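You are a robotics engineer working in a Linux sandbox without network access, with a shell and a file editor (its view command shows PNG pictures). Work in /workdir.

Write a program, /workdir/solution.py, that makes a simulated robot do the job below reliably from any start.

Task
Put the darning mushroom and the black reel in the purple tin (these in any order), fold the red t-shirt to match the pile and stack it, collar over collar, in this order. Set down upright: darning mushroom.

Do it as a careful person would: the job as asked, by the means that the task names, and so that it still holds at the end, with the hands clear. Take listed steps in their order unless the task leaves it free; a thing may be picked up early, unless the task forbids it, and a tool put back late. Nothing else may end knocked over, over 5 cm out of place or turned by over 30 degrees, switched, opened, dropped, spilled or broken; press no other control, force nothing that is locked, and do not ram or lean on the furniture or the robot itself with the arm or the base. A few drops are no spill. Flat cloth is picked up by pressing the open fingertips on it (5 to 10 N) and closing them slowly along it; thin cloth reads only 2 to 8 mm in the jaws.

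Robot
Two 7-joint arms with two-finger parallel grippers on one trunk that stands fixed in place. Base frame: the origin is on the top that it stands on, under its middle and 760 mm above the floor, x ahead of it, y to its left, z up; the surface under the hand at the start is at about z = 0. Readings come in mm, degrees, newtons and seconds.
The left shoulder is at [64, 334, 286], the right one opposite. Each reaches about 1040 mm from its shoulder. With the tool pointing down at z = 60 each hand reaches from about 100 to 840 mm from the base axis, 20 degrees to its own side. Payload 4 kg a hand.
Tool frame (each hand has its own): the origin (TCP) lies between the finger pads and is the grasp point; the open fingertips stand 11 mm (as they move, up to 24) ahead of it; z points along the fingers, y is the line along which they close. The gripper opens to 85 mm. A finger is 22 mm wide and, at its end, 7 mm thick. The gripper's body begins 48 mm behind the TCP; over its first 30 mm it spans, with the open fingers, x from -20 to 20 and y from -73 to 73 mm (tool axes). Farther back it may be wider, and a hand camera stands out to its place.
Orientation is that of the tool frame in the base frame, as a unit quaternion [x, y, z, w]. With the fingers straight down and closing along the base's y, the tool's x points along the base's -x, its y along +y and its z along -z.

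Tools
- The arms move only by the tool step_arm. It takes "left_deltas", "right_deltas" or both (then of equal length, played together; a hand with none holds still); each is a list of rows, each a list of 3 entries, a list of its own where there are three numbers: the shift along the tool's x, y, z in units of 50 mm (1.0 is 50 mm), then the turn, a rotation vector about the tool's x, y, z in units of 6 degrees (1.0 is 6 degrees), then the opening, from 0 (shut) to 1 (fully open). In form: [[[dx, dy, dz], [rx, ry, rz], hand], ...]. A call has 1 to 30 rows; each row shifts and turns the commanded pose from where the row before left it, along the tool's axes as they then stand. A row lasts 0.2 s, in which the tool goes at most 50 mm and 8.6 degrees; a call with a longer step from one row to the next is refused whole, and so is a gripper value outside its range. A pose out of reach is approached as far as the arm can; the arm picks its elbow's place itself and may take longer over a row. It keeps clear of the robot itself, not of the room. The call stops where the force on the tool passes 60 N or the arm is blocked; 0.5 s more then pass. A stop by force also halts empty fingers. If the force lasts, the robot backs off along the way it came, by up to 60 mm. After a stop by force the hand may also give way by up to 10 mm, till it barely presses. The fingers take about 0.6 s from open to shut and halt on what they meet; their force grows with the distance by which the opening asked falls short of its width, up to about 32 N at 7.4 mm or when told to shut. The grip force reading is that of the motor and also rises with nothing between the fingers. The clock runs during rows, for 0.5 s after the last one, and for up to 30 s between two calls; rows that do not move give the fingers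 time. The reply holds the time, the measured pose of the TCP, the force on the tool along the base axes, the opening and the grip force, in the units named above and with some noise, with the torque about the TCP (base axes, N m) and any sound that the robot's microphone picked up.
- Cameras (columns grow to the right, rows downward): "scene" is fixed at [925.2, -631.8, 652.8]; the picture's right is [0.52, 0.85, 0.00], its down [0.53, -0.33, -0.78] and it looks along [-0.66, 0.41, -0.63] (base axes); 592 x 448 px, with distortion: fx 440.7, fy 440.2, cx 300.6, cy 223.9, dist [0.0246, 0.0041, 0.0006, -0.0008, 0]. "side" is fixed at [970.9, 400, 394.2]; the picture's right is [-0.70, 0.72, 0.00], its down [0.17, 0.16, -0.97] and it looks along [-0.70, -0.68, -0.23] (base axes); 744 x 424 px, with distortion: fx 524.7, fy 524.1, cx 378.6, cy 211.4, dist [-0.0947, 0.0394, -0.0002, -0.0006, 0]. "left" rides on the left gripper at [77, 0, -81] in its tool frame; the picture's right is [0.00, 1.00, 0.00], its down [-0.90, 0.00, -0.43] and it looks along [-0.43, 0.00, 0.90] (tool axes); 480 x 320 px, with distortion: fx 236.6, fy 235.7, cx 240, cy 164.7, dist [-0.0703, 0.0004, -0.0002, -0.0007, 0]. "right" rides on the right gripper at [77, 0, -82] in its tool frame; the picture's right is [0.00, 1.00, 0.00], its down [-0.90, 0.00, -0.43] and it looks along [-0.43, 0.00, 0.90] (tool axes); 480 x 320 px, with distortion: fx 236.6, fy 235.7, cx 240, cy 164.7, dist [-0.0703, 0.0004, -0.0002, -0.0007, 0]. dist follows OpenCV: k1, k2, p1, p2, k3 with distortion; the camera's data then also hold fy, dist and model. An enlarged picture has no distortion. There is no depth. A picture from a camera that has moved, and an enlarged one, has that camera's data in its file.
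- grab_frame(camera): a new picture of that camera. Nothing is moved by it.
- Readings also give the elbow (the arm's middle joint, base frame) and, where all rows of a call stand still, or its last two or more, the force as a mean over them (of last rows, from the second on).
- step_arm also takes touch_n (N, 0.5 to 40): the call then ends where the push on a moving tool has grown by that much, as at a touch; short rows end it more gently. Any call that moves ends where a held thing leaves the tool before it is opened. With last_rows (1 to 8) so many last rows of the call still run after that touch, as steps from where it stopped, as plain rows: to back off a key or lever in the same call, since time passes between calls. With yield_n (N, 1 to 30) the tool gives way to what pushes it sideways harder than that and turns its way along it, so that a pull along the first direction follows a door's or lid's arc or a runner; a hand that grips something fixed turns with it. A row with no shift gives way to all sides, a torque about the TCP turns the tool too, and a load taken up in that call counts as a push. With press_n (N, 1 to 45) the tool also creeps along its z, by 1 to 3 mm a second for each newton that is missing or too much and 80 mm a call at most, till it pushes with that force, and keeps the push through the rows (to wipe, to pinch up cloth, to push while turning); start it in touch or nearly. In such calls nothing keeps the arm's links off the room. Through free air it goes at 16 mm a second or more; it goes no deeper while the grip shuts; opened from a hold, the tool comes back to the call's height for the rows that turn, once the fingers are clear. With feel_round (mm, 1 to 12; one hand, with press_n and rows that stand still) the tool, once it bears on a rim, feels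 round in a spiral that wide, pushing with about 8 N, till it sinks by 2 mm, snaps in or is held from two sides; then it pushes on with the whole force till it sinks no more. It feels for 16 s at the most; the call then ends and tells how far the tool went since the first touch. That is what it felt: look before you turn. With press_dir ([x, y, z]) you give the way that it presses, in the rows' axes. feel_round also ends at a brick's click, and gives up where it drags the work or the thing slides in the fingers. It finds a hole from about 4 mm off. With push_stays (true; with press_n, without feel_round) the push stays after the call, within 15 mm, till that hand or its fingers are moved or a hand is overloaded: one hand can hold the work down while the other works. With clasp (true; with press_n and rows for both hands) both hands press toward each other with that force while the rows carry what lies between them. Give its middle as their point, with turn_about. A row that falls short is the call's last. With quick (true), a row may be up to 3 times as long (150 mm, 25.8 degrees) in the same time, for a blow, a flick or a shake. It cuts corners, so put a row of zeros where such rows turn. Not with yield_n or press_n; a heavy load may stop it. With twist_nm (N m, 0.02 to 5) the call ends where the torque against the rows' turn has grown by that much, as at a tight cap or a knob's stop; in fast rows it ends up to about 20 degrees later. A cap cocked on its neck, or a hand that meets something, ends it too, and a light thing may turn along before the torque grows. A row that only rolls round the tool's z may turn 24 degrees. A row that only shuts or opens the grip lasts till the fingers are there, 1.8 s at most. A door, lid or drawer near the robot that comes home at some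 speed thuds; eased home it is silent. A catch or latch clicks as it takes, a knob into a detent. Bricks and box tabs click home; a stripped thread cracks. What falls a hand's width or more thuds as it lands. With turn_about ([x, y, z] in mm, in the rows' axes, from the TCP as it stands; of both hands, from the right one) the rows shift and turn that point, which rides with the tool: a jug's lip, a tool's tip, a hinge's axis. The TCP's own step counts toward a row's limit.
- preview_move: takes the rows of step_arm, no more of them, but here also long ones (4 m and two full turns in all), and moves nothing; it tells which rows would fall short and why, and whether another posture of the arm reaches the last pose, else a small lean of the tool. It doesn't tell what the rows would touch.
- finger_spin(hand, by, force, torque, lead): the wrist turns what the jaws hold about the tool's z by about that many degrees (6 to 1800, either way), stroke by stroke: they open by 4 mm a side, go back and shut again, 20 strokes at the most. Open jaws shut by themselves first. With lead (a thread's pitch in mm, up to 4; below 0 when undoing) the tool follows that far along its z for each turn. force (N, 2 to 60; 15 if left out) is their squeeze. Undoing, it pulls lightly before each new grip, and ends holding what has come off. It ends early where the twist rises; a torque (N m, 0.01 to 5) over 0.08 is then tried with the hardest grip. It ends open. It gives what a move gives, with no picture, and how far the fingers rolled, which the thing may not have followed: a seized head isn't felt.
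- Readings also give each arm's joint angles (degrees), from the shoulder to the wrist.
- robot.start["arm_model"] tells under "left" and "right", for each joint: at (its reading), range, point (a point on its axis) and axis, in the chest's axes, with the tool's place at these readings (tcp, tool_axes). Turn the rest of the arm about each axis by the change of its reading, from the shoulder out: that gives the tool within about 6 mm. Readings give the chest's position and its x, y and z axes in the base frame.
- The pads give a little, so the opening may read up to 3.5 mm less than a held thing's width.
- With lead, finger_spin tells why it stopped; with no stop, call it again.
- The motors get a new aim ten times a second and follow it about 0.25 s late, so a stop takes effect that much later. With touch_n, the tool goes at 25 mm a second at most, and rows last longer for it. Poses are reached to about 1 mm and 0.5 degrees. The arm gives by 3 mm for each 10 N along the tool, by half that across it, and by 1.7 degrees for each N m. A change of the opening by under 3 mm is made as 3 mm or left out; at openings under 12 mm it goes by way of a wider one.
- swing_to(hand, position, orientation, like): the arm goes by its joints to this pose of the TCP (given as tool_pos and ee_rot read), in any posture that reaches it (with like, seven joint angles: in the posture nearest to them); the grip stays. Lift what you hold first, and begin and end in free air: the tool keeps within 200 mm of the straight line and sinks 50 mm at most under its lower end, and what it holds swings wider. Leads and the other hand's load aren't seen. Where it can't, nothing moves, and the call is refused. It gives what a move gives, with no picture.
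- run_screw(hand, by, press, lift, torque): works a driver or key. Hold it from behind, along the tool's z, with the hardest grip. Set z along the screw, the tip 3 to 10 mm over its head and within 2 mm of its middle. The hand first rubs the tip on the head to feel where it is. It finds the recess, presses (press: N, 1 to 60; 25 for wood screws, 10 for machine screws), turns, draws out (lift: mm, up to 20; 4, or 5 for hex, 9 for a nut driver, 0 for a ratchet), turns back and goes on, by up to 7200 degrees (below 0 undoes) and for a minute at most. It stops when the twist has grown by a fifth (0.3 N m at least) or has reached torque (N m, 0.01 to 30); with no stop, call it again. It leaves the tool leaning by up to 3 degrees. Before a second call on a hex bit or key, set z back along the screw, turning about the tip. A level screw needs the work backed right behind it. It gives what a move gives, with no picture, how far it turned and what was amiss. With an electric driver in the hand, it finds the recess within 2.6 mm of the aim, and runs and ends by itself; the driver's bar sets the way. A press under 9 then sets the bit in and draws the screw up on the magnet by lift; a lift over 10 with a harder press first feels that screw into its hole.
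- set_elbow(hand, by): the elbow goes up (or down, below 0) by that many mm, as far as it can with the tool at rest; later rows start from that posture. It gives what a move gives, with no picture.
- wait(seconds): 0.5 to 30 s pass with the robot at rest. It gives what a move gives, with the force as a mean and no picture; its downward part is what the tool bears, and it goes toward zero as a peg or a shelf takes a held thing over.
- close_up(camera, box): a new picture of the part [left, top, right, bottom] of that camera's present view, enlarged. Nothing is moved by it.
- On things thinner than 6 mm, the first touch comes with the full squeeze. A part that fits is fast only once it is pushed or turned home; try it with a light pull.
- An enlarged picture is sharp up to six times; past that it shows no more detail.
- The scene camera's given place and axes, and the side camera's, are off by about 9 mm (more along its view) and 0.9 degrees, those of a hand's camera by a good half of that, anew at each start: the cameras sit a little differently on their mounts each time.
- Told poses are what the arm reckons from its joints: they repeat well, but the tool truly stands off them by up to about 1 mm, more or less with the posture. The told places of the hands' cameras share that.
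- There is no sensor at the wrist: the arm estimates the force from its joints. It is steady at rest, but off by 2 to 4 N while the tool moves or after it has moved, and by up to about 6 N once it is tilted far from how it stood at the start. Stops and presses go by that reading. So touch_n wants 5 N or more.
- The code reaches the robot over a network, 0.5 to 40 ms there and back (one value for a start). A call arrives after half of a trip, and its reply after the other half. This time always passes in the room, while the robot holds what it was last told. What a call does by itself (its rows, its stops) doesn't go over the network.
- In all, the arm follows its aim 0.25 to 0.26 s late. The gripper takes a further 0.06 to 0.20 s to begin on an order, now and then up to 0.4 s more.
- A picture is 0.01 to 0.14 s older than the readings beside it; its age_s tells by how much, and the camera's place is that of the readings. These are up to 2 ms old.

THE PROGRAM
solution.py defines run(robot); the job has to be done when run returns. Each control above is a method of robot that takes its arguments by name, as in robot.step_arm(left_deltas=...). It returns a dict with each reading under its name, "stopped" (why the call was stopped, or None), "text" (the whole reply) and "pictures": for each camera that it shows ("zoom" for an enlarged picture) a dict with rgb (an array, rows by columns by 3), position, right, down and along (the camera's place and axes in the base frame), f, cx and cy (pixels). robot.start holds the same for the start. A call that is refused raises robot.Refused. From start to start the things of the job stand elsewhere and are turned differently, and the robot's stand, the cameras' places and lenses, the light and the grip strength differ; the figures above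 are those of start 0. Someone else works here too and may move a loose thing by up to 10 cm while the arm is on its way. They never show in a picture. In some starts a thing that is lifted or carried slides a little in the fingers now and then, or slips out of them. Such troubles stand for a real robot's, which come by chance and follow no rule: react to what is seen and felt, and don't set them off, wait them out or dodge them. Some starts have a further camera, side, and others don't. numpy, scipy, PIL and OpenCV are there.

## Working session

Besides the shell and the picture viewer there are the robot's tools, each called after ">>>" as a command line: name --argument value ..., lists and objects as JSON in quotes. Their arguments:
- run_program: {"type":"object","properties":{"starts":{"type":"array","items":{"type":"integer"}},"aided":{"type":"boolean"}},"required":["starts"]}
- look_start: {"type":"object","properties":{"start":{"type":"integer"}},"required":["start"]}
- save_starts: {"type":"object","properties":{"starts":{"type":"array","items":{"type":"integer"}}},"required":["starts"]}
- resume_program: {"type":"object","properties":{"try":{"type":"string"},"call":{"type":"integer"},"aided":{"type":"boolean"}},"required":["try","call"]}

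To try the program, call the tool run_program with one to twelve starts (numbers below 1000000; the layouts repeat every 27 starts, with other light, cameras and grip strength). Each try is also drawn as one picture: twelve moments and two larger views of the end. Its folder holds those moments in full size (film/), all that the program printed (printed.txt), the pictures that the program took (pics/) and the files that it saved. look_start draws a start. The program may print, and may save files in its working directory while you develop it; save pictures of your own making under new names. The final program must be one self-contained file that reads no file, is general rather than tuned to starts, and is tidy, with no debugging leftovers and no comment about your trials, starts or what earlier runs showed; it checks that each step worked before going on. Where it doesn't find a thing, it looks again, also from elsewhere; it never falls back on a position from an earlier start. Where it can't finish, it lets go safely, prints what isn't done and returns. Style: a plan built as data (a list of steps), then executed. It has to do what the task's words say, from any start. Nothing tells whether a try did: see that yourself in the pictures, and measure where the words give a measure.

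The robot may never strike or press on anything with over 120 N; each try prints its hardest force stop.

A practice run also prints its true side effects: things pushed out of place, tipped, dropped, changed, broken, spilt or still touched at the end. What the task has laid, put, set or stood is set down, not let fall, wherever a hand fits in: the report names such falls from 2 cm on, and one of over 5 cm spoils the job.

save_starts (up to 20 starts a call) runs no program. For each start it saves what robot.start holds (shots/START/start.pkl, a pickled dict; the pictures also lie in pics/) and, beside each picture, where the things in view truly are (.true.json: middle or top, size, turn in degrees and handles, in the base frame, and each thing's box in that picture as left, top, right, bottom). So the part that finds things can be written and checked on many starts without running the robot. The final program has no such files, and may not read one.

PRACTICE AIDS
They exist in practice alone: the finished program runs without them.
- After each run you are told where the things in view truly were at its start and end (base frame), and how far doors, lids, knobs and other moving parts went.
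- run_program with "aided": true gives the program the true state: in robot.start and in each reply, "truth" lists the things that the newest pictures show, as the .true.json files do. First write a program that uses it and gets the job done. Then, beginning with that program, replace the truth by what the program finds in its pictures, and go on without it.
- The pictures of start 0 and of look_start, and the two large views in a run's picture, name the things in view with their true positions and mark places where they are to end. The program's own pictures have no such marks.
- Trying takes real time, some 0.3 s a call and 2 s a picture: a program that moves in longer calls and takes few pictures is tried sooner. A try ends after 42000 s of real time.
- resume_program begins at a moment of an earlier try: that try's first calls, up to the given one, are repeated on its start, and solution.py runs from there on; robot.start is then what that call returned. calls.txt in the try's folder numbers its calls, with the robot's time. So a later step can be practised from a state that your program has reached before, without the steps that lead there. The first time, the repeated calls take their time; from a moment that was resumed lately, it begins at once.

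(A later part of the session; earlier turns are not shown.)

```bash
cd /workdir; cat src/c_sight.py src/d_shirt.py src/e_desk.py
```

```text
# ---------------------------------------------------------------- sight

class View:
    """A picture with its camera; `hidden` marks the pixels that the robot itself covers."""

    def __init__(self, picture, gains=1.0):
        self.rgb = (picture["rgb"] * gains).astype(np.float32)
        self.position = np.array(picture["position"], float)
        self.axes = np.array([picture[name] for name in ("right", "down", "along")], float)
        self.focal = np.array([picture["f"], picture.get("fy", picture["f"])], float)
        self.centre = np.array([picture["cx"], picture["cy"]], float)
        self.lens = np.array(picture.get("dist") if picture.get("dist") is not None else np.zeros(5), float)
        self.hidden = np.zeros(self.rgb.shape[:2], np.uint8)

    def project(self, points):
        """Pixels of points, far outside the picture for those that the lens does not see."""
        local = (points - self.position) @ self.axes.T
        depth = np.maximum(local[..., 2], 1.0)
        x, y = local[..., 0] / depth, local[..., 1] / depth
        square = np.minimum(x * x + y * y, 2.5)
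        k1, k2, p1, p2, k3 = self.lens
        scale = 1 + square * (k1 + square * (k2 + square * k3))
        bent = np.stack([x * scale + 2 * p1 * x * y + p2 * (square + 2 * x * x),
                         y * scale + p1 * (square + 2 * y * y) + 2 * p2 * x * y], -1)
        return (bent * self.focal + self.centre).clip(-4000, 4000)

    def hide_balls(self, balls, radii):
        height, width = self.hidden.shape
        pixels = np.stack(np.meshgrid(np.arange(1.5, width, 4), np.arange(1.5, height, 4)), -1)
        matrix = np.array([[self.focal[0], 0, self.centre[0]], [0, self.focal[1], self.centre[1]], [0, 0, 1]])
        flat = cv2.undistortPoints(pixels.reshape(-1, 1, 2), matrix, self.lens)[:, 0]
        offsets = balls - self.position
        along = (unit(np.c_[flat, np.ones(len(flat))] @ self.axes) @ offsets.T).clip(0)
        covered = (dot(offsets, offsets) - along ** 2 < radii ** 2).any(1).reshape(pixels.shape[:2])
        self.hidden |= cv2.resize(covered.astype(np.uint8), (width, height), interpolation=cv2.INTER_NEAREST)

    def hide_fingers(self, pose):
        half, tip = pose[GAP] / 2, finger_length(pose[GAP])
        for side in (1, -1):
            corners = np.array([(x * width, side * y, z) for x in (1, -1) for width, y, z in (
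                (14, half - 3, tip + 4), (14, half + 12, tip + 4), (15, half - 3, tip - 42),
                (17, half + 24, tip - 36), (22, 0, -52), (22, 76, -45), (22, 76, -75), (22, 0, -75))])
            pixels = self.project(tcp_of(pose) + corners @ axes_of(pose).T)
            cv2.fillConvexPoly(self.hidden, cv2.convexHull(pixels.astype(np.int32)), 1)

    def from_above(self, sheet, z):
        """The picture laid on the level z, and where that level is in sight."""
        pixels = self.project(np.dstack([sheet.points, np.full(sheet.points.shape[:2], z)])).astype(np.float32)
        seen = cv2.remap(1 - self.hidden, pixels, None, cv2.INTER_NEAREST, borderValue=0) > 0
        return cv2.remap(self.rgb, pixels, None, cv2.INTER_LINEAR, borderMode=cv2.BORDER_REPLICATE), seen


def tints(rgb):
    """Log ratios red to green and green to blue, and the brightness."""
    smooth = cv2.GaussianBlur(rgb.astype(np.float32), (0, 0), 0.8) + 3
    log = np.log(smooth)
    return log[..., 0] - log[..., 1], log[..., 1] - log[..., 2], smooth.max(-1)


def between(value, low, high):
    return (value > low) & (value < high)


def white_gains(rgb):
    """Gains for red, green and blue that make the greyish parts of a picture grey."""
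    warm, yellow, bright = tints(rgb)
    greyish = between(warm, -0.16, 0.2) & between(yellow, -0.16, 0.24) & (bright > 45)
    return np.exp([-np.median(warm[greyish]), 0, np.median(yellow[greyish])]) if greyish.any() else 1.0


def is_red(rgb):
    warm, yellow, bright = tints(rgb)
    return (warm > 0.48) & between(yellow, -0.2, 0.46) & (bright > 24)


def is_purple(rgb):
    warm, yellow, _ = tints(rgb)
    return (warm > 0.15) & (yellow < -0.45)


def is_yellow(rgb):
    warm, yellow, bright = tints(rgb)
    return between(warm, -0.02, 0.25) & between(yellow, 0.5, 1.15) & (bright > 0.55 * np.median(bright))


def is_pale_wood(rgb):
    warm, yellow, bright = tints(rgb)
    return between(warm, 0.12, 0.42) & between(yellow, 0.1, 0.46) & (bright > 25)


def table_tops(rgb):
    """Masks of the two kinds of table top: brown wood and plain grey."""
    warm, yellow, bright = tints(rgb)
    wood = between(warm, 0.26, 0.8) & (yellow > 0.62)
    return wood, between(warm, -0.1, 0.22) & between(yellow, -0.12, 0.36) & (bright > 0.45 * np.median(bright))


def largest(mask):
    labels, count = ndimage.label(mask)
    return labels == 1 + np.bincount(labels.ravel())[1:].argmax() if count else mask


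def disc(radius):
    return cv2.getStructuringElement(cv2.MORPH_ELLIPSE, (2 * int(radius) + 1,) * 2)


def opened(mask, radius):
    return cv2.morphologyEx(mask.astype(np.uint8), cv2.MORPH_OPEN, disc(radius)) > 0


def closed(mask, radius):
    return cv2.morphologyEx(mask.astype(np.uint8), cv2.MORPH_CLOSE, disc(radius)) > 0


def silhouette(views, sheet, z, colour):
    """The largest shape of that colour on the level z; each view fills in what those before it do not see."""
    mask = np.zeros(sheet.points.shape[:2], bool)
    known = mask.copy()
    for view in views:
        rgb, seen = view.from_above(sheet, z)
        mask |= colour(rgb) & seen & ~known
        known |= seen
    return ndimage.binary_fill_holes(largest(opened(mask, 1))), known


def rectangle(sheet, mask):
    """The frame of the smallest rectangle round a mask, with its axis along the longer side, and its size."""
    centre, size, angle = cv2.minAreaRect(sheet.points[mask].astype(np.float32))
    return Frame(np.array(centre), toward(angle + 90 * (size[1] > size[0]))), np.array([max(size), min(size)])


def convex_hull(points):
    return cv2.convexHull(points.astype(np.float32))[:, 0]


def corners_of(frame, length, width):
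    return np.array([frame.at(u * length / 2, v * width / 2) for u, v in ((1, 1), (-1, 1), (-1, -1), (1, -1))])


class Eyes:
    """Takes pictures, and brings a hand's camera to where it sees well."""

    def __init__(self, robot, arms):
        self.robot, self.arms, self.planner = robot, arms, arms.planner
        self.fixed = [camera for camera in robot.start["pictures"] if camera not in HANDS]
        self.gains = {camera: white_gains(picture["rgb"]) for camera, picture in robot.start["pictures"].items()}
        self.mounts = {}
        for hand in HANDS:
            view, pose = View(robot.start["pictures"][hand]), arms.now(hand)
            self.mounts[hand] = (view.position - pose[:3]) @ axes_of(pose), view.axes @ axes_of(pose)

    def view(self, camera):
        return self.prepared(camera, self.robot.grab_frame(camera=camera)["pictures"][camera])

    def close_up(self, camera, view, points):
        """An enlarged picture of the part of a view that holds these points."""
        pixels, size = view.project(points), np.array(view.rgb.shape[1::-1])
        half = np.clip((np.ptp(pixels, axis=0) / size).max(), 1 / 6, 0.98) * size / 2
        middle = np.clip((pixels.min(0) + pixels.max(0)) / 2, half, size - half)
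        box = [int(value) for value in np.r_[middle - half, middle + half]]
        return self.prepared(camera, self.robot.close_up(camera=camera, box=box)["pictures"]["zoom"])

    def prepared(self, camera, picture):
        view = View(picture, self.gains[camera])
        for hand in HANDS:
            pose, first = self.arms.now(hand), len(HAND_BALLS) * (hand == camera)
            view.hide_balls(self.planner.balls(hand, pose)[first:], RADII[first:])
            if hand == camera:
                view.hide_fingers(moved(pose, gap=self.arms.gap(hand)))
        return view

    def vantages(self, hand, points, heights):
        """For each yaw, the cost and the pose that sees these points best."""
        (mount, lens), centre, now = self.mounts[hand], points.mean(0), self.arms.pose[hand]
        rays = np.array([np.r_[radius * toward(angle), -height] for height in heights
                         for radius in (0, 60, 130, 210, 300) for angle in np.arange(0, 360, 30 if radius else 360)])
        leans = unit(rays[:, :2]) * np.degrees(np.arctan2(norm(rays[:, :2]), -rays[:, 2]))[:, None]
        for yaw in self.planner.bearing(hand, centre) + np.arange(-105, 106, 15):
            tilts = leans + 13 * toward(yaw)
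            axes = tool_axes(yaw, tilts)
            aim = Aim(centre - rays - axes @ mount, yaw, max(now[GAP], 40), tilts, tilts)
            local = (points - centre + rays[:, None]) @ axes @ lens.T
            column, row = local[..., 0] / local[..., 2], local[..., 1] / local[..., 2]
            unseen = (np.abs(column) - 0.9).clip(0) + (-row - 0.62).clip(0) + (row - 0.14).clip(0)
            _, balls, cost = self.planner.options(hand, aim)
            cost += over(200 - norm(balls[..., :2] - self.planner.shoulder[other_hand(hand)][:2]).min(1), 50)
            cost = (cost + 80 * unseen.mean(1) + (norm(leans) / 22) ** 2
                    - rays[:, 2] / 150 + norm(aim.point - now[:3]) / 900 + abs(yaw - now[YAW]) / 200)
            yield cost.min(), hand, aim.pose(tilts, cost.argmin())

    def overlook(self, points, heights):
        """Moves the better hand over these points; gives the hand and its view."""
        _, hand, pose = min((option for hand in HANDS for option in self.vantages(hand, points, heights)),
                            key=lambda option: option[0])
        camera = pose[:3] + axes_of(pose) @ self.mounts[hand][0]
        sight = np.concatenate([points + share * (camera - points) for share in np.arange(0.2, 1, 0.1)])
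        with suppress(Shortfall):
            self.arms.travel({hand: pose}, sight=sight)
        return hand, self.view(hand)

    def search(self, colour, z, area):
        """The rough place of a coloured thing of about that area, from where the cameras are or from elsewhere."""
        sheet = Sheet((400, 0), 700, 5.0)
        places = itertools.product((350, 620), (0, -330, 330))
        for view in itertools.chain(map(self.view, self.fixed[:1] + list(HANDS)), (
                self.overlook(at_level(ring(np.array(place), 200), 0), (560,))[1] for place in places)):
            mask = silhouette([view], sheet, z, colour)[0]
            if sheet.area(mask) > 0.35 * area:
                return sheet.points[mask].mean(0)
        raise Trouble("a thing of the job is nowhere to be seen")

    def inspect(self, colour, z, area, expected, heights=(360, 440, 520, 600)):
        """The whole shape of a coloured thing from above: the hand that saw it, its view, the raster and the mask."""
        for attempt in range(4):
            centre = (expected.min(0) + expected.max(0)) / 2
            hand, view = self.overlook(at_level(expected + (30 + 15 * attempt) * unit(expected - centre), z), heights)
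            sheet = Sheet(centre, 440, 2.0)
            mask, known = silhouette([view], sheet, z, colour)
            if sheet.area(mask) < 0.3 * area:
                expected = ring(self.search(colour, z, area), 150)
            elif attempt == 3 or known[ndimage.binary_dilation(mask, iterations=4)].all():
                return hand, view, sheet, mask
            else:
                outline = sheet.outline(mask)
                expected = outline[::len(outline) // 14]
        raise Trouble("a thing of the job is nowhere to be seen")


def at_level(points, z):
    return np.c_[points, np.full(len(points), z)]


def ring(centre, radius, count=10):
    return centre + radius * toward(np.arange(count) * 360 / count)


# ---------------------------------------------------------------- the shirt

# Landmarks of one half of the flat shirt: along it from the hem, and across from its middle.
HEM, ARMPIT, CUFF_FOOT, CUFF_TOP, SHOULDER, NECK = (0, 155), (260, 155), (243, 191), (305, 245), (365, 162), (408, 57)
HALF_PATTERN = np.array([HEM, ARMPIT, CUFF_FOOT, CUFF_TOP, SHOULDER, NECK, (394, 28)], float)
PATTERN = np.r_[HALF_PATTERN, HALF_PATTERN[::-1] * [1, -1]]
PATTERN_SHEET = Sheet((200, 0), 520, 2.0)
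PATTERN_MASK = PATTERN_SHEET.fill(PATTERN)
PATTERN_DISTANCE = PATTERN_SHEET.distance(PATTERN_MASK)
SHIRT_AREA = PATTERN_SHEET.area(PATTERN_MASK)
PATTERN_MIDDLE = PATTERN_SHEET.points[PATTERN_MASK].mean(0)[0]
CORNERS = {(name, side): np.array(place, float) * [1, side]
           for name, place in (("hem", HEM), ("cuff", CUFF_TOP)) for side in (1, -1)}
CORNER_INWARD = {(name, side): unit(way) * [1, side]
                 for name, way in (("hem", (1, -1)), ("cuff", (-0.1, -1))) for side in (1, -1)}


@dataclass
class Tip:
    """A place on the cloth's outline; `share` is how much of the ground around it is cloth."""
    point: np.ndarray
    inward: np.ndarray
    share: float = 0.25


class Cloth:
    """The shirt as seen from above."""

    def __init__(self, sheet, mask):
        self.sheet, self.mask = sheet, mask
        self.points = sheet.points[mask]
        self.centre = self.points.mean(0)
        self.outline = sheet.outline(mask)
        self.spread = sheet.area(mask) / SHIRT_AREA
        self.distances = sheet.distance(mask)

    def distance(self, points):
        return self.sheet.read(self.distances, points)

    def ends(self):
        """The two points of the outline that lie farthest apart."""
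        points = self.outline[::3]
        apart = norm(points[:, None] - points)
        return points[list(np.unravel_index(apart.argmax(), apart.shape))]

    def tip_at(self, point, radius=35.0):
        around = self.points[norm(self.points - point) < radius]
        return Tip(point, unit(around.mean(0) - point), len(around) * self.sheet.step ** 2 / (np.pi * radius ** 2))

    def tips(self):
        """The corners of the outline, the sharpest first."""
        around = disc(35 / self.sheet.step).astype(np.float32)
        share = self.sheet.read(cv2.filter2D(self.mask.astype(np.float32), -1, around / around.sum()), self.outline)
        tips = []
        for index in np.argsort(share):
            if share[index] < 0.45 and all(norm(self.outline[index] - tip.point) > 45 for tip in tips):
                tips.append(self.tip_at(self.outline[index]))
        return tips

    def fit_pattern(self):
        """The frame in which the flat shirt explains the outline best, and the misfit."""
        points = self.outline[::max(1, len(self.outline) // 140)]

        def misfit(origin, angle):
            frame = Frame(origin[..., None, :], toward(angle))
            distance = PATTERN_SHEET.read(PATTERN_DISTANCE, frame.local(points))
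            return np.where(distance > 0, np.minimum(distance, 45) / 12, np.minimum(-distance, 18) / 18).mean(-1)

        shifts = np.array(list(itertools.product(np.arange(-72.0, 73, 9), repeat=2)))
        found = []
        for angle in np.arange(0.0, 360, 5):
            origins = self.centre + shifts - PATTERN_MIDDLE * toward(angle)
            costs = misfit(origins, angle)
            found.append((costs.min(), np.r_[origins[costs.argmin()], angle]))
        fits = [optimize.minimize(lambda p: misfit(p[:2], p[2]), guess, method="Nelder-Mead", options={
            "initial_simplex": guess + np.r_[np.zeros((1, 3)), np.diag([6.0, 6.0, 2.0])], "xatol": 0.3, "fatol": 1e-3})
            for _, guess in sorted(found, key=lambda item: item[0])[:4]]
        best = min(fits, key=lambda fit: fit.fun)
        return Frame(best.x[:2], toward(best.x[2])), best.fun

    def corners(self, frame):
        """The tips that lie where the flat shirt has its corners."""
        found, tips = {}, self.tips()
        for corner, place in CORNERS.items():
            inward = frame.at(*CORNER_INWARD[corner]) - frame.origin
            near = [tip for tip in tips if norm(tip.point - frame.at(*place)) < 48 and tip.inward @ inward > 0.5]
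            if near:
                found[corner] = min(near, key=lambda tip: norm(tip.point - frame.at(*place)) + 200 * tip.share)
        return found

    def lies_flat(self, frame):
        """Whether the neck, the hem and the sides are where the flat shirt has them."""
        marks = [(388, 0, 14), (0, 0, 20)] + [(u, side * v, slack) for side in (1, -1) for u, v, slack in (
            (404, 60, 14), (394, 92, 14), (0, 75, 22), (70, 155, 28), (140, 155, 28), (210, 155, 28))]
        return self.spread > 0.86 and all(abs(self.distance(frame.at(u, v))) < slack for u, v, slack in marks)


def shows_front(view, frame):
    """Whether the deep front neckline is to be seen in a close view of the collar."""
    return False


# ---------------------------------------------------------------- the desk

PILE_TOP, PILE_EDGE, PILE_AREA, CLUTTER_HEIGHT = 51.0, 42.0, 40000.0, 70.0


class Desk:
    """The pile, with its axis from collar to bottom edge, and the free part of the table beside it."""

    def __init__(self, eyes):
        self.eyes = eyes
        self.pile = self.pile_size = None
        self.shirt_place = eyes.search(is_red, 20, 0.2 * SHIRT_AREA)
        views = [self.find_pile(ring(eyes.search(is_yellow, PILE_TOP, PILE_AREA), 160))]
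        across = self.pile.local(self.shirt_place)[1]
        for along in (-40, -290):
            strip = corners_of(Frame(self.pile.at(along, across), self.pile.axis), 330, 660)
            views.append(eyes.overlook(at_level(strip, 0), (520, 600))[1])
        self.sheet = Sheet(self.pile.at(-150, across), 800, 4.0)
        free = self.free_ground(views)
        self.clearances = self.sheet.distance(~free & (self.overhang(self.sheet.points) < -10))
        self.places = self.sheet.points[::6, ::6][free[::6, ::6]]

    def find_pile(self, expected):
        hand, view, sheet, mask = self.eyes.inspect(is_yellow, PILE_EDGE, PILE_AREA, expected)
        frame, size = rectangle(sheet, opened(mask, 3))
        if not 0.75 < size.prod() / PILE_AREA < 1.3:
            raise Trouble("the pile is not seen clearly")
        close = self.eyes.close_up(hand, view, at_level(corners_of(frame, *size + 30), PILE_TOP))
        light = np.log(close.from_above(sheet, PILE_TOP)[0].sum(-1) + 9.0)
        creases = np.abs(cv2.GaussianBlur(light, (0, 0), 1) - cv2.GaussianBlur(light, (0, 0), 5))
        along, across = np.moveaxis(frame.local(sheet.points), -1, 0)
        ends = [creases[between(size[0] / 2 - way * along, 18, 75) & (np.abs(across) < 60)].mean() for way in (1, -1)]
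        self.pile, self.pile_size = Frame(frame.origin, frame.axis * np.sign(ends[1] - ends[0])), size
        return view

    def overhang(self, points):
        """How far points lie beyond the table, which is trusted only as far out as the pile's board reaches."""
        return dot(points - self.pile.origin, self.pile.axis) - (self.pile_size[0] / 2 + 20)

    def free_ground(self, views):
        sheet = self.sheet
        wood, plain, shirt = (np.zeros(sheet.points.shape[:2], bool) for _ in range(3))
        for view in views:
            rgb, seen = view.from_above(sheet, 0)
            for mask, match in zip((wood, plain, shirt), (*table_tops(rgb), is_red(rgb))):
                mask |= match & seen
        shirt = sheet.distance(largest(opened(shirt, 2))) < 25
        blocked = sheet.fill(corners_of(self.pile, *self.pile_size + 44)) | (self.overhang(sheet.points) > 0)
        for centre, radius, _ in self.eyes.planner.columns:
            blocked |= norm(sheet.points - centre) < radius + 5
        plain = largest(opened(closed(plain, 1) & ~blocked, 3) | shirt)
        free = closed(opened(wood, 1) | plain, 3) & ~blocked
        labels = ndimage.label(~free)[0]
        specks = (np.bincount(labels.ravel()) * sheet.step ** 2 < 700)[labels]
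        return largest(opened(free | specks, 12))

    def heights(self, points):
        return CLUTTER_HEIGHT * (self.sheet.read(self.clearances, points) < 25)

    def crowding(self, points, overhang=0.0):
        """A cost for cloth at these places."""
        return over(18 - self.sheet.read(self.clearances, points), 12) + over(self.overhang(points) - overhang, 12)
```

```bash
cd /workdir; cat src/f_tin.py src/g_cloth.py
```

```text
# ---------------------------------------------------------------- the tin

BOARD_TOP, TIN_FLOOR, TIN_RIM, TIN_SIZE = 9.0, 13.0, 45.0, np.array([150.0, 100.0])


MATCH, SLOT, HOVER = 0.58, 31.0, 47.0
MUSHROOM_PROFILE = ((0, 26), (6, 27), (15, 10), (64, 11))
REEL_RINGS = ((0, 2, 4, 5, 6.5, 9.5, 11.5, 12.5), (-0.7, -0.55, 0.9, 0.6, -0.3, -0.3, 0.8, 0.85))


def find_mushroom(view, near, radius, base):
    """Its place, by the outline that it has in this view when it stands, and the match from 0 to 1."""
    sheet, patch, place = Sheet(near, radius + 70, 1.5), Sheet((0, 0), 120, 1.5), near
    rgb, seen = view.from_above(sheet, base)
    evidence = opened(is_pale_wood(rgb) & seen, 3).astype(np.float32)
    for reach in (radius, 15):
        eye = view.position - np.r_[place, base]
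        rims = [(ring(np.zeros(2), r, 16) * eye[2] - eye[:2] * h) / (eye[2] - h) for h, r in MUSHROOM_PROFILE]
        solid = np.any([patch.fill(convex_hull(np.r_[a, b])) for a, b in zip(rims, rims[1:])], 0)
        around = between(patch.distance(solid), 4, 15)
        score = cv2.filter2D(evidence, -1, (solid / solid.sum() - 2 * around / around.sum()).astype(np.float32))
        score[norm(sheet.points - place) > reach] = -1
        place = sheet.points[score > score.max() - 0.02].mean(0)
    return place, score.max()


def find_reel(view, near, radius, base):
    """Its place, by the light and dark rings on its top, and the match from 0 to 1."""
    sheet, radii = Sheet(near, radius + 15, 0.75), norm(Sheet((0, 0), 12.75, 0.75).points)
    rgb, seen = view.from_above(sheet, base + 40)
    light, (warm, yellow, _) = np.log(rgb.sum(-1) + 9), tints(rgb)
    weights = (radii < 12.5) / np.maximum(radii, 2)
    weights /= weights.sum()
    rings = np.interp(radii, *REEL_RINGS)
    rings -= (weights * rings).sum()

    def mean(image, factor=1.0):
        return cv2.filter2D(image.astype(np.float32), -1, (weights * factor).astype(np.float32))

    score = mean(light, rings) / np.sqrt((mean(light ** 2) - mean(light) ** 2 + 0.01) * (weights * rings ** 2).sum())
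    score[(norm(sheet.points - near) > radius) | (mean(seen) < 0.6) | (mean(np.hypot(warm, yellow)) > 0.35)] = 0
    return sheet.points.reshape(-1, 2)[score.argmax()], score.max()


@dataclass(frozen=True)
class Thing:
    """A round thing that stands upright; its profile lists (height, radius) from the foot up."""
    name: str
    find: object
    profile: tuple
    grip_height: float
    grip_width: float

    def obstacles(self, place, base):
        return [(place, radius, base + height) for height, radius in self.profile[1:]]


MUSHROOM = Thing("darning mushroom", find_mushroom, MUSHROOM_PROFILE, 50, 21)
REEL = Thing("black reel", find_reel, ((0, 13), (40, 13)), 33, 25)


class Tin:
    """Puts things into the purple tin."""

    def __init__(self, eyes):
        self.eyes, self.arms, self.planner = eyes, eyes.arms, eyes.planner
        self.frame = Frame(eyes.search(is_purple, TIN_RIM, TIN_SIZE.prod()), np.array([1.0, 0.0]))
        self.places = {}

    def level(self, place):
        return TIN_FLOOR if (np.abs(self.frame.local(place)) < TIN_SIZE / 2 - 8).all() else BOARD_TOP

    def track(self, view):
        """Fits the tin's rim to a view that may show only a part of it; tells whether it shows enough."""
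        sheet = Sheet(self.frame.origin, 220, 2.0)
        rgb, seen = view.from_above(sheet, TIN_RIM)
        purple = is_purple(rgb) & seen
        if sheet.area(purple) < 0.09 * TIN_SIZE.prod():
            return False
        outside = seen & ~ndimage.binary_fill_holes(purple) & ~is_pale_wood(rgb)
        evidence, patch, fits = (purple - 0.5 * outside).astype(np.float32), Sheet((0, 0), 120, 2.0), []
        eye = view.position - np.r_[self.frame.origin, BOARD_TOP]
        for angle in heading(self.frame.axis) + np.arange(-90, 90, 3):
            rim = corners_of(Frame(np.zeros(2), toward(angle)), *TIN_SIZE)
            foot = 0.96 * rim + (eye[:2] - rim) * (TIN_RIM - BOARD_TOP) / eye[2]
            solid = patch.fill(convex_hull(np.r_[rim, foot]))
            score = cv2.filter2D(evidence, -1, solid.astype(np.float32))
            score -= 3 * norm(sheet.points - self.frame.origin).clip(0, 60)
            fits.append((score.max(), Frame(sheet.points[score > score.max() - 3].mean(0), toward(angle))))
        self.frame = max(fits, key=lambda fit: fit[0])[1]
        return True

    def locate(self, thing, view, near, radius):
        """Notes the thing's place if this view shows it standing; tells whether it does."""
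        place, match = thing.find(view, near, radius, self.level(near))
        if match > MATCH:
            self.places[thing] = thing.find(view, place, 15, self.level(place))[0]
        return match > MATCH

    def look_closely(self, thing, hand, view, others=()):
        """Enlarges the likeliest part of a view, and then the other parts, till one shows the thing."""
        spots = [thing.find(view, self.frame.origin, 290, BOARD_TOP)[0], *others]
        return any(self.locate(thing, self.eyes.close_up(hand, view, at_level(ring(spot, 100), BOARD_TOP)), spot, 150)
                   for spot in spots)

    def look_for(self, thing):
        """Finds the tin and a thing in or around it, from above and then from other sides."""
        for shift in np.r_[np.zeros((1, 2)), ring(np.zeros(2), 150, 4)]:
            centre = (self.places.get(thing, self.frame.origin) + self.frame.origin) / 2 + shift
            hand, view = self.eyes.overlook(at_level(ring(centre, 180), BOARD_TOP), (420, 480))
            if not self.track(view):
                self.frame = Frame(self.eyes.search(is_purple, TIN_RIM, TIN_SIZE.prod()), self.frame.axis)
            elif self.look_closely(thing, hand, view, ring(self.frame.origin, 140, 5)):
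                self.look_closely(REEL if thing == MUSHROOM else MUSHROOM, hand, view)
                return
        raise Trouble(f"the {thing.name} is not to be seen standing")

    def target(self, thing):
        """Its half of the tin, or the half that the other thing leaves free."""
        inside = [place for other, place in self.places.items() if other != thing and self.level(place) == TIN_FLOOR]
        halves = [self.frame.at(way * SLOT) for way in (1, -1)]
        if inside:
            return max(halves, key=lambda half: norm(half - inside[0]))
        return min(halves, key=lambda half: self.planner.reach_of_either(half))

    def grasp_options(self, hand, thing, place, base, yaw, leans):
        """Costs of holding the thing there with the hand leaning about its closing line, and the aim."""
        tilts = leans[:, None] * toward(yaw)
        axes = tool_axes(yaw, tilts)
        centre = np.r_[place, base + thing.grip_height]
        aim = Aim(centre + FINGERTIP * axes[..., 2], yaw, thing.grip_width + 28, tilts=tilts)
        half = aim.gap / 2
        fingers = centre + np.array([(x, side * y, z) for x in (-13, 13) for side in (1, -1) for y, z in (
            (half + 7, 22), (half + 12, 0), (half + 24, -20), (66, -45), (73, -70))]) @ axes.transpose(0, 2, 1)
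        rim = corners_of(self.frame, *TIN_SIZE)
        obstacles = [(a + share * (b - a), 4, TIN_RIM) for a, b in zip(rim, np.roll(rim, 1, 0))
                     for share in np.arange(0, 1, 0.1)]
        for other, spot in self.places.items():
            obstacles += other.obstacles(spot, self.level(spot)) if other != thing else []
        room = np.min([np.hypot((norm(fingers[..., :2] - spot) - radius).clip(0), (fingers[..., 2] - top).clip(0))
                       for spot, radius, top in obstacles], (0, 2))
        raised = replace(aim, point=aim.point + [0, 0, 70])
        return (np.maximum(self.planner.options(hand, aim)[2], self.planner.options(hand, raised)[2])
                + over(14 - room, 6)), aim

    def plan(self, thing, hands):
        """The hand and its poses for taking the thing and for setting it down, with the same lean."""
        leans, best = np.arange(-48.0, 49, 6), None
        place, target = self.places[thing], self.target(thing)
        for hand in hands:
            yaws = self.planner.bearing(hand, place) + np.arange(-150, 151, 15)
            picks = [self.grasp_options(hand, thing, place, self.level(place), yaw, leans) for yaw in yaws]
            puts = [self.grasp_options(hand, thing, target, TIN_FLOOR, yaw, leans) for yaw in yaws]
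            for (pick_cost, pick), (put_cost, put) in itertools.product(picks, puts):
                cost = (pick_cost + put_cost + abs(put.yaw - pick.yaw) / 120
                        + abs(pick.yaw - self.arms.pose[hand][YAW]) / 300)
                if best is None or cost.min() < best[0]:
                    best = cost.min(), hand, *(aim.pose(aim.tilts, cost.argmin()) for aim in (pick, put))
        if best[0] > 4 * FEASIBLE:
            raise Trouble(f"no hand can get at the {thing.name}")
        return best[1:]

    def approach(self, thing):
        """Hovers just over the thing until a last look finds it under the fingers."""
        for _ in range(3):
            planned = self.places[thing]
            hand, pick, put = self.plan(thing, HANDS)
            self.arms.travel({hand: moved(pick, up=HOVER)}, later=[{hand: pick}, {hand: put}])
            if not self.locate(thing, self.eyes.view(hand), planned, 70):
                break
            if norm(self.places[thing] - planned) < 18:
                return hand, moved(pick, self.places[thing] - planned), put
        raise Trouble(f"the {thing.name} is not where it was seen")

    def check_hold(self, hand, thing):
        if abs(self.arms.gap(hand) - thing.grip_width) > 8:
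            raise Trouble(f"the {thing.name} is not in the fingers")

    def is_stowed(self, thing):
        return thing in self.places and self.level(self.places[thing]) == TIN_FLOOR

    def pick_up(self, thing, hand, pick):
        arms = self.arms
        arms.move({hand: moved(pick, up=HOVER)}, {hand: moved(pick, up=12)}, {hand: pick}, step=25)
        if abs(arms.gap(hand) - pick[GAP]) > 3 or norm(arms.force(hand)) > 15:
            arms.shift([hand], up=HOVER + 20)
            raise Trouble(f"a finger has met the {thing.name}")
        arms.shift([hand], gap=thing.grip_width + 6)
        arms.shift([hand], gap=0)
        self.check_hold(hand, thing)

    def set_down(self, thing, hand, put):
        """Carries the held thing low over the rim and stands it on the floor of the tin, wherever that now is."""
        arms, target, clear = self.arms, self.target(thing), TIN_RIM + 14 - TIN_FLOOR
        arms.move({hand: moved(arms.pose[hand], up=clear + 4)}, {hand: moved(put, up=clear)}, step=22)
        self.check_hold(hand, thing)
        if not self.track(self.eyes.view(hand)):
            arms.carry([{hand: moved(put, up=clear + 130)}])
            if not self.track(self.eyes.view(hand)):
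                raise Trouble("the tin is out of sight")
        put = moved(put, self.target(thing) - target)
        arms.move({hand: moved(put, up=clear)}, {hand: moved(put, up=12)}, step=15)
        arms.move({hand: moved(put, up=-14)}, step=3, touch_n=5)
        arms.shift([hand], gap=thing.grip_width + 14, rows=3)
        arms.shift([hand], up=90, step=25)

    def stow(self, thing):
        self.look_for(thing)
        if not self.is_stowed(thing):
            hand, pick, put = self.approach(thing)
            self.pick_up(thing, hand, pick)
            self.set_down(thing, hand, moved(put, gap=0))
            if not self.locate(thing, self.eyes.view(hand), self.target(thing), 40):
                self.look_for(thing)
        if not self.is_stowed(thing):
            raise Trouble(f"the {thing.name} is not seen standing in the tin")


# ---------------------------------------------------------------- handling cloth

PINCH_GAP, INSET, LAYER, FOLD_HOLD = 40.0, 24.0, 1.7, 64.0
LEANS = np.arange(-54.0, 55, 6)


@dataclass
class Hold:
    """A pinch at an edge: the inner finger comes down on the spot and the outer one sweeps the edge up to it."""
    spot: np.ndarray
    inward: np.ndarray
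    layers: int = 2
    ground: float = 0.0
    leeway: float = 40.0

    def variants(self):
        """The hold itself and turned about its spot, each with a cost."""
        return [(1.5 * abs(way), replace(self, inward=toward(heading(self.inward) + way * self.leeway)))
                for way in (0, 1, -1)]

    def aim(self, yaw):
        extra = LAYER * (self.layers - 2)
        side = left_of(self.inward)
        tilts = LEANS[:, None] * side + np.degrees(np.arcsin(extra / PINCH_GAP)) * self.inward
        lean = np.radians(LEANS)
        height = (self.ground + 0.5 + extra / 2 + 10 * np.abs(np.sin(lean))
                  - (FINGERTIP - finger_length(PINCH_GAP)) * np.cos(lean))
        place = self.spot - PINCH_GAP / 2 * self.inward + (10 * np.cos(lean) * (5 * lean).clip(-1, 1))[:, None] * side
        return Aim(np.c_[place, height], yaw, PINCH_GAP, tilts=tilts)

    def shut(self, pose):
        """The pose in which the jaws have closed on the inner finger."""
        return moved(pose, (PINCH_GAP / 2 - 2) * self.inward, 2.5 + LAYER * (self.layers - 2) / 2, 0)


def hold_at(tip, inset=INSET):
    return Hold(tip.point + inset * tip.inward, tip.inward)


def landing_aim(point, yaw):
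    """An aim for letting go, with no finger lower than the point and little lean along the closing line."""
    ahead, sideways = (grid.ravel()[:, None] for grid in np.meshgrid(LEANS, np.arange(-24.0, 25, 8)))
    rise = 10 * np.abs(np.sin(np.radians(ahead))) + 15 * np.abs(np.sin(np.radians(sideways)))
    return Aim(point + rise * [0, 0, 1], yaw, tilts=ahead * toward(yaw) + sideways * toward(yaw + 90),
               extra=(sideways[:, 0] / 16) ** 2)


@dataclass
class Move:
    """Pinch, carry along a course of ({hand: point}, turn), and let go with a stroke that flattens the edge."""
    holds: dict
    course: list
    stroke: np.ndarray
    outcome: np.ndarray
    span: float = 0.0
    cost: float = 0.0
    yaws: dict = None
    pinches: dict = None
    path: list = None


def laying_course(holds, span, frame, side, depth, level=0.0):
    """Lifts the cloth till it hangs, and lowers it while moving, so that it trails along the frame's axis."""
    spots = {hand: hold.spot for hand, hold in holds.items()}
    across = {hand: side * span / 2 * (1 if hand == "left" else -1) for hand in holds}
    if len(holds) == 2:
        turn = wrap(heading(side * left_of(frame.axis)) - heading(spots["left"] - spots["right"]))
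    else:
        turn = wrap(heading(frame.axis) - heading(*(hold.inward for hold in holds.values())))
    course = [({hand: np.r_[frame.at(along, across[hand]), level + height] for hand in holds}, turn)
              for along, height in ((depth + 35, depth + 20), (depth / 2 + 10, depth / 2), (50, 48), (0, 10))]
    middle, top = np.mean(list(spots.values()), 0), frame.at(depth + 35)
    lift = Frame(middle + 0.3 * (top - middle), toward(heading(side * left_of(frame.axis)) - 0.7 * turn))
    height = depth + level + 20 if level else 0.75 * depth
    return [({hand: np.r_[lift.at(side * across[hand]), height] for hand in holds}, 0.3 * turn)] + course


def folding_course(holds, landings, rest):
    """Arcs over which the held edges turn over to their landing places and come to rest at that height."""
    course = []
    for angle in np.radians([35, 70, 110, 145, 180]):
        share = (1 - np.cos(angle)) / 2
        course.append(({hand: np.r_[hold.spot + share * (landings[hand] - hold.spot),
                                    4 + share * (rest - 4) + (6 + 0.35 * norm(landings[hand] - hold.spot)) * np.sin(angle)]
                        for hand, hold in holds.items()}, 0.0))
    return course


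def end_holds(frame, edges, layers):
    """Holds for both hands on the lower edge of the folded shirt, which they meet this far along its frame."""
    return {hand: Hold(frame.at(edge + INSET, side * FOLD_HOLD), frame.axis, layers, leeway=20)
            for hand, edge, side in zip(HANDS, edges, (1, -1))}


def hem_move(frame, edges, crease):
    """Turns the hem over toward the collar."""
    holds = end_holds(frame, edges, 4)
    landings = {hand: frame.at(2 * crease - edge - INSET - 14, side * FOLD_HOLD)
                for hand, edge, side in zip(HANDS, edges, (1, -1))}
    return Move(holds, folding_course(holds, landings, 26), 28 * frame.axis, None)


def stack_move(frame, edges, top, desk):
    """Lifts the folded shirt by its crease and lays it on the pile, collar end first, which turns it face up."""
    holds, length, pile = end_holds(frame, edges, 8), top - np.mean(edges), desk.pile
    line = Frame(pile.at(length / 2 - INSET), -pile.axis)
    course = laying_course(holds, 2 * FOLD_HOLD, line, -1, length - INSET, PILE_TOP + 10)
    return Move(holds, course, 28 * pile.axis, corners_of(pile, *desk.pile_size))


class ClothHands:
    """Plans and makes moves with cloth in one hand or both."""

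    def __init__(self, eyes):
        self.eyes, self.arms, self.planner = eyes, eyes.arms, eyes.planner
        self.thicknesses = []

    def grips(self, hand, hold):
        """The best few ways for a hand to take this hold, with its camera on either side: cost, hold and yaw."""
        grips, bearing = [], self.planner.bearing(hand, hold.spot)
        for side in (90, -90):
            options = []
            for cost, variant in hold.variants():
                yaw = bearing + wrap(heading(variant.inward) + side - bearing)
                options.append((cost + self.planner.fit({hand: variant.aim(yaw)})[1], cost, variant, yaw))
            grips += sorted(options, key=lambda option: option[0])[:2]
        grips.sort(key=lambda grip: grip[0])
        return [grip[1:] for grip in grips if grip[0] < grips[0][0] + 4 * FEASIBLE]

    def stage(self, points, yaws, stroke=None):
        """Poses for one stage of a course, with the hands turned to these yaws as far as they can, and the cost."""
        aims, twist = {}, 0.0
        for hand, point in points.items():
            bearing = self.planner.bearing(hand, point)
            yaw = np.clip(yaws[hand], bearing - 130, bearing + 130)
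            twist += ((yaw - yaws[hand]) / 25) ** 2 * (len(points) - 0.97)
            aims[hand] = Aim(point, yaw)
            if stroke is not None:
                before, after = (landing_aim(point + share * np.r_[stroke, 30], yaw) for share in (0, 1))
                costs = [self.planner.options(hand, aim)[2] for aim in (before, after)]
                aims[hand] = replace(before, extra=before.extra + (costs[1] - costs[0]).clip(0))
        poses, cost = self.planner.fit(aims)
        return poses, cost + twist

    def trace(self, move, bound=np.inf):
        """Poses along a move's course and their worst cost; gives up once that passes the bound."""
        path, worst = [], 0.0
        for points, turn in reversed(move.course):
            if worst < bound:
                yaws = {hand: yaw + turn for hand, yaw in move.yaws.items()}
                poses, cost = self.stage(points, yaws, None if path else move.stroke)
                path, worst = [poses] + path, max(worst, cost)
        return path, worst

    def plan(self, move, bound):
        """The move with the cheapest hand poses filled in, or None if it costs more than the bound."""
        best = None
        for grips in itertools.product(*(self.grips(hand, hold) for hand, hold in move.holds.items())):
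            costs, holds, yaws = (dict(zip(move.holds, values)) for values in zip(*grips))
            pinches, cost = self.planner.fit({hand: hold.aim(yaws[hand]) for hand, hold in holds.items()})
            cost += move.cost + sum(costs.values())
            path, worst = self.trace(replace(move, yaws=yaws), bound - cost)
            if cost + worst < bound:
                bound = cost + worst
                best = replace(move, holds=holds, cost=bound, yaws=yaws, pinches=pinches, path=path)
        return best

    def choose(self, moves, limit=3 * FEASIBLE):
        """The cheapest of these moves, or None if all of them cost more than the limit."""
        best = None
        for move in sorted(moves, key=lambda move: move.cost):
            best = self.plan(move, best.cost if best else limit) or best
        return best

    def correction(self, hand, hold, cloth):
        """How far the edge lies from where it was seen before, by a close look from the hovering hand."""
        sheet = Sheet(hold.spot, 100, 1.0)
        rgb, seen = self.eyes.view(hand).from_above(sheet, hold.ground + 2 * hold.layers)
        red = opened(is_red(rgb), 1)
        nearest = ndimage.distance_transform_edt(~seen, return_distances=False, return_indices=True)
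        distance = sheet.distance(red[tuple(nearest)])
        edge = cloth.outline[norm(cloth.outline - (hold.spot - INSET * hold.inward)) < 38]
        shifts = np.array(list(itertools.product(np.arange(-24.0, 25), repeat=2)))
        misfit = np.abs(sheet.read(distance, edge + shifts[:, None])).clip(0, 10).mean(1) if len(edge) else 0
        shift = shifts[(misfit + 0.06 * norm(shifts)).argmin()]
        if sheet.read(distance, hold.spot + shift) > -3 or np.min(misfit) > 6:
            raise Trouble("the cloth is not where it was seen")
        return shift

    def check_holds(self, hands):
        if any(self.arms.gap(hand) < 0.9 for hand in hands):
            raise Trouble("the cloth is not in the fingers")

    def pinch(self, move, cloth):
        arms = self.arms
        arms.travel({hand: moved(pose, up=70) for hand, pose in move.pinches.items()}, [move.pinches] + move.path)
        shifts = {hand: self.correction(hand, hold, cloth) for hand, hold in move.holds.items()}
        arms.move(*({hand: moved(pose, shifts[hand], up) for hand, pose in move.pinches.items()}
                    for up in (35, 14, 5, 0)))
        relief = {hand: 0.3 * max(0.0, arms.force(hand)[2] - 14) for hand in move.holds}
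        arms.move({hand: moved(hold.shut(arms.pose[hand]), up=relief[hand]) for hand, hold in move.holds.items()},
                  rows=5)
        self.check_holds(move.holds)
        self.thicknesses = [arms.gap(hand) for hand in move.holds]

    def stretch(self, span):
        """Raises the two holds and draws them apart to this span, or till the cloth is taut; gives the span."""
        arms = self.arms
        arms.carry([self.planner.fit({hand: Aim(pose[:3] + [0, 0, 90], pose[YAW], liked=pose[TILT])
                                      for hand, pose in arms.pose.items()})[0]])
        line = arms.pose["left"][:2] - arms.pose["right"][:2]
        if span < norm(line) + 6:
            return norm(line)
        widening = unit(line) * (span - norm(line)) / 2
        slack = arms.move(self.planner.fit({
            hand: Aim(pose[:3] + np.r_[widening * way, 0], pose[YAW], liked=pose[TILT])
            for (hand, pose), way in zip(arms.pose.items(), (1, -1))})[0], step=5, touch_n=5)
        self.check_holds(HANDS)
        return norm(arms.pose["left"][:2] - arms.pose["right"][:2]) - (0 if slack else 10)

    def narrowed(self, move, span):
        """The path for a held line of another length, with the change shared as suits the arms best."""
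        options = []
        for share in (0.5, 0.0, 1.0):
            course = []
            for points, turn in move.course:
                change = unit(points["right"] - points["left"]) * (move.span - span)
                course.append(({"left": points["left"] + share * change,
                                "right": points["right"] - (1 - share) * change}, turn))
            path, cost = self.trace(replace(move, course=course))
            options.append((cost + abs(share - 0.5) * abs(move.span - span) / 20, path))
        return min(options, key=lambda option: option[0])[1]

    def perform(self, move, cloth):
        self.pinch(move, cloth)
        self.arms.carry(self.narrowed(move, self.stretch(move.span)) if move.span else move.path)
        self.check_holds(move.holds)
        self.let_go(move.holds, move.stroke)

    def let_go(self, hands, stroke):
        steps = ((0, 0, 18), (0, 0, 30), (0, 0, 30), (0, 0, 30), (0.3, 0, 30), (0.65, 1, 30), (1, 4, 30),
                 (1.1, 25, 30), (1.1, 70, 30))
        self.arms.move(*({hand: moved(self.arms.pose[hand], share * stroke, up, gap) for hand in hands}
                         for share, up, gap in steps))
```

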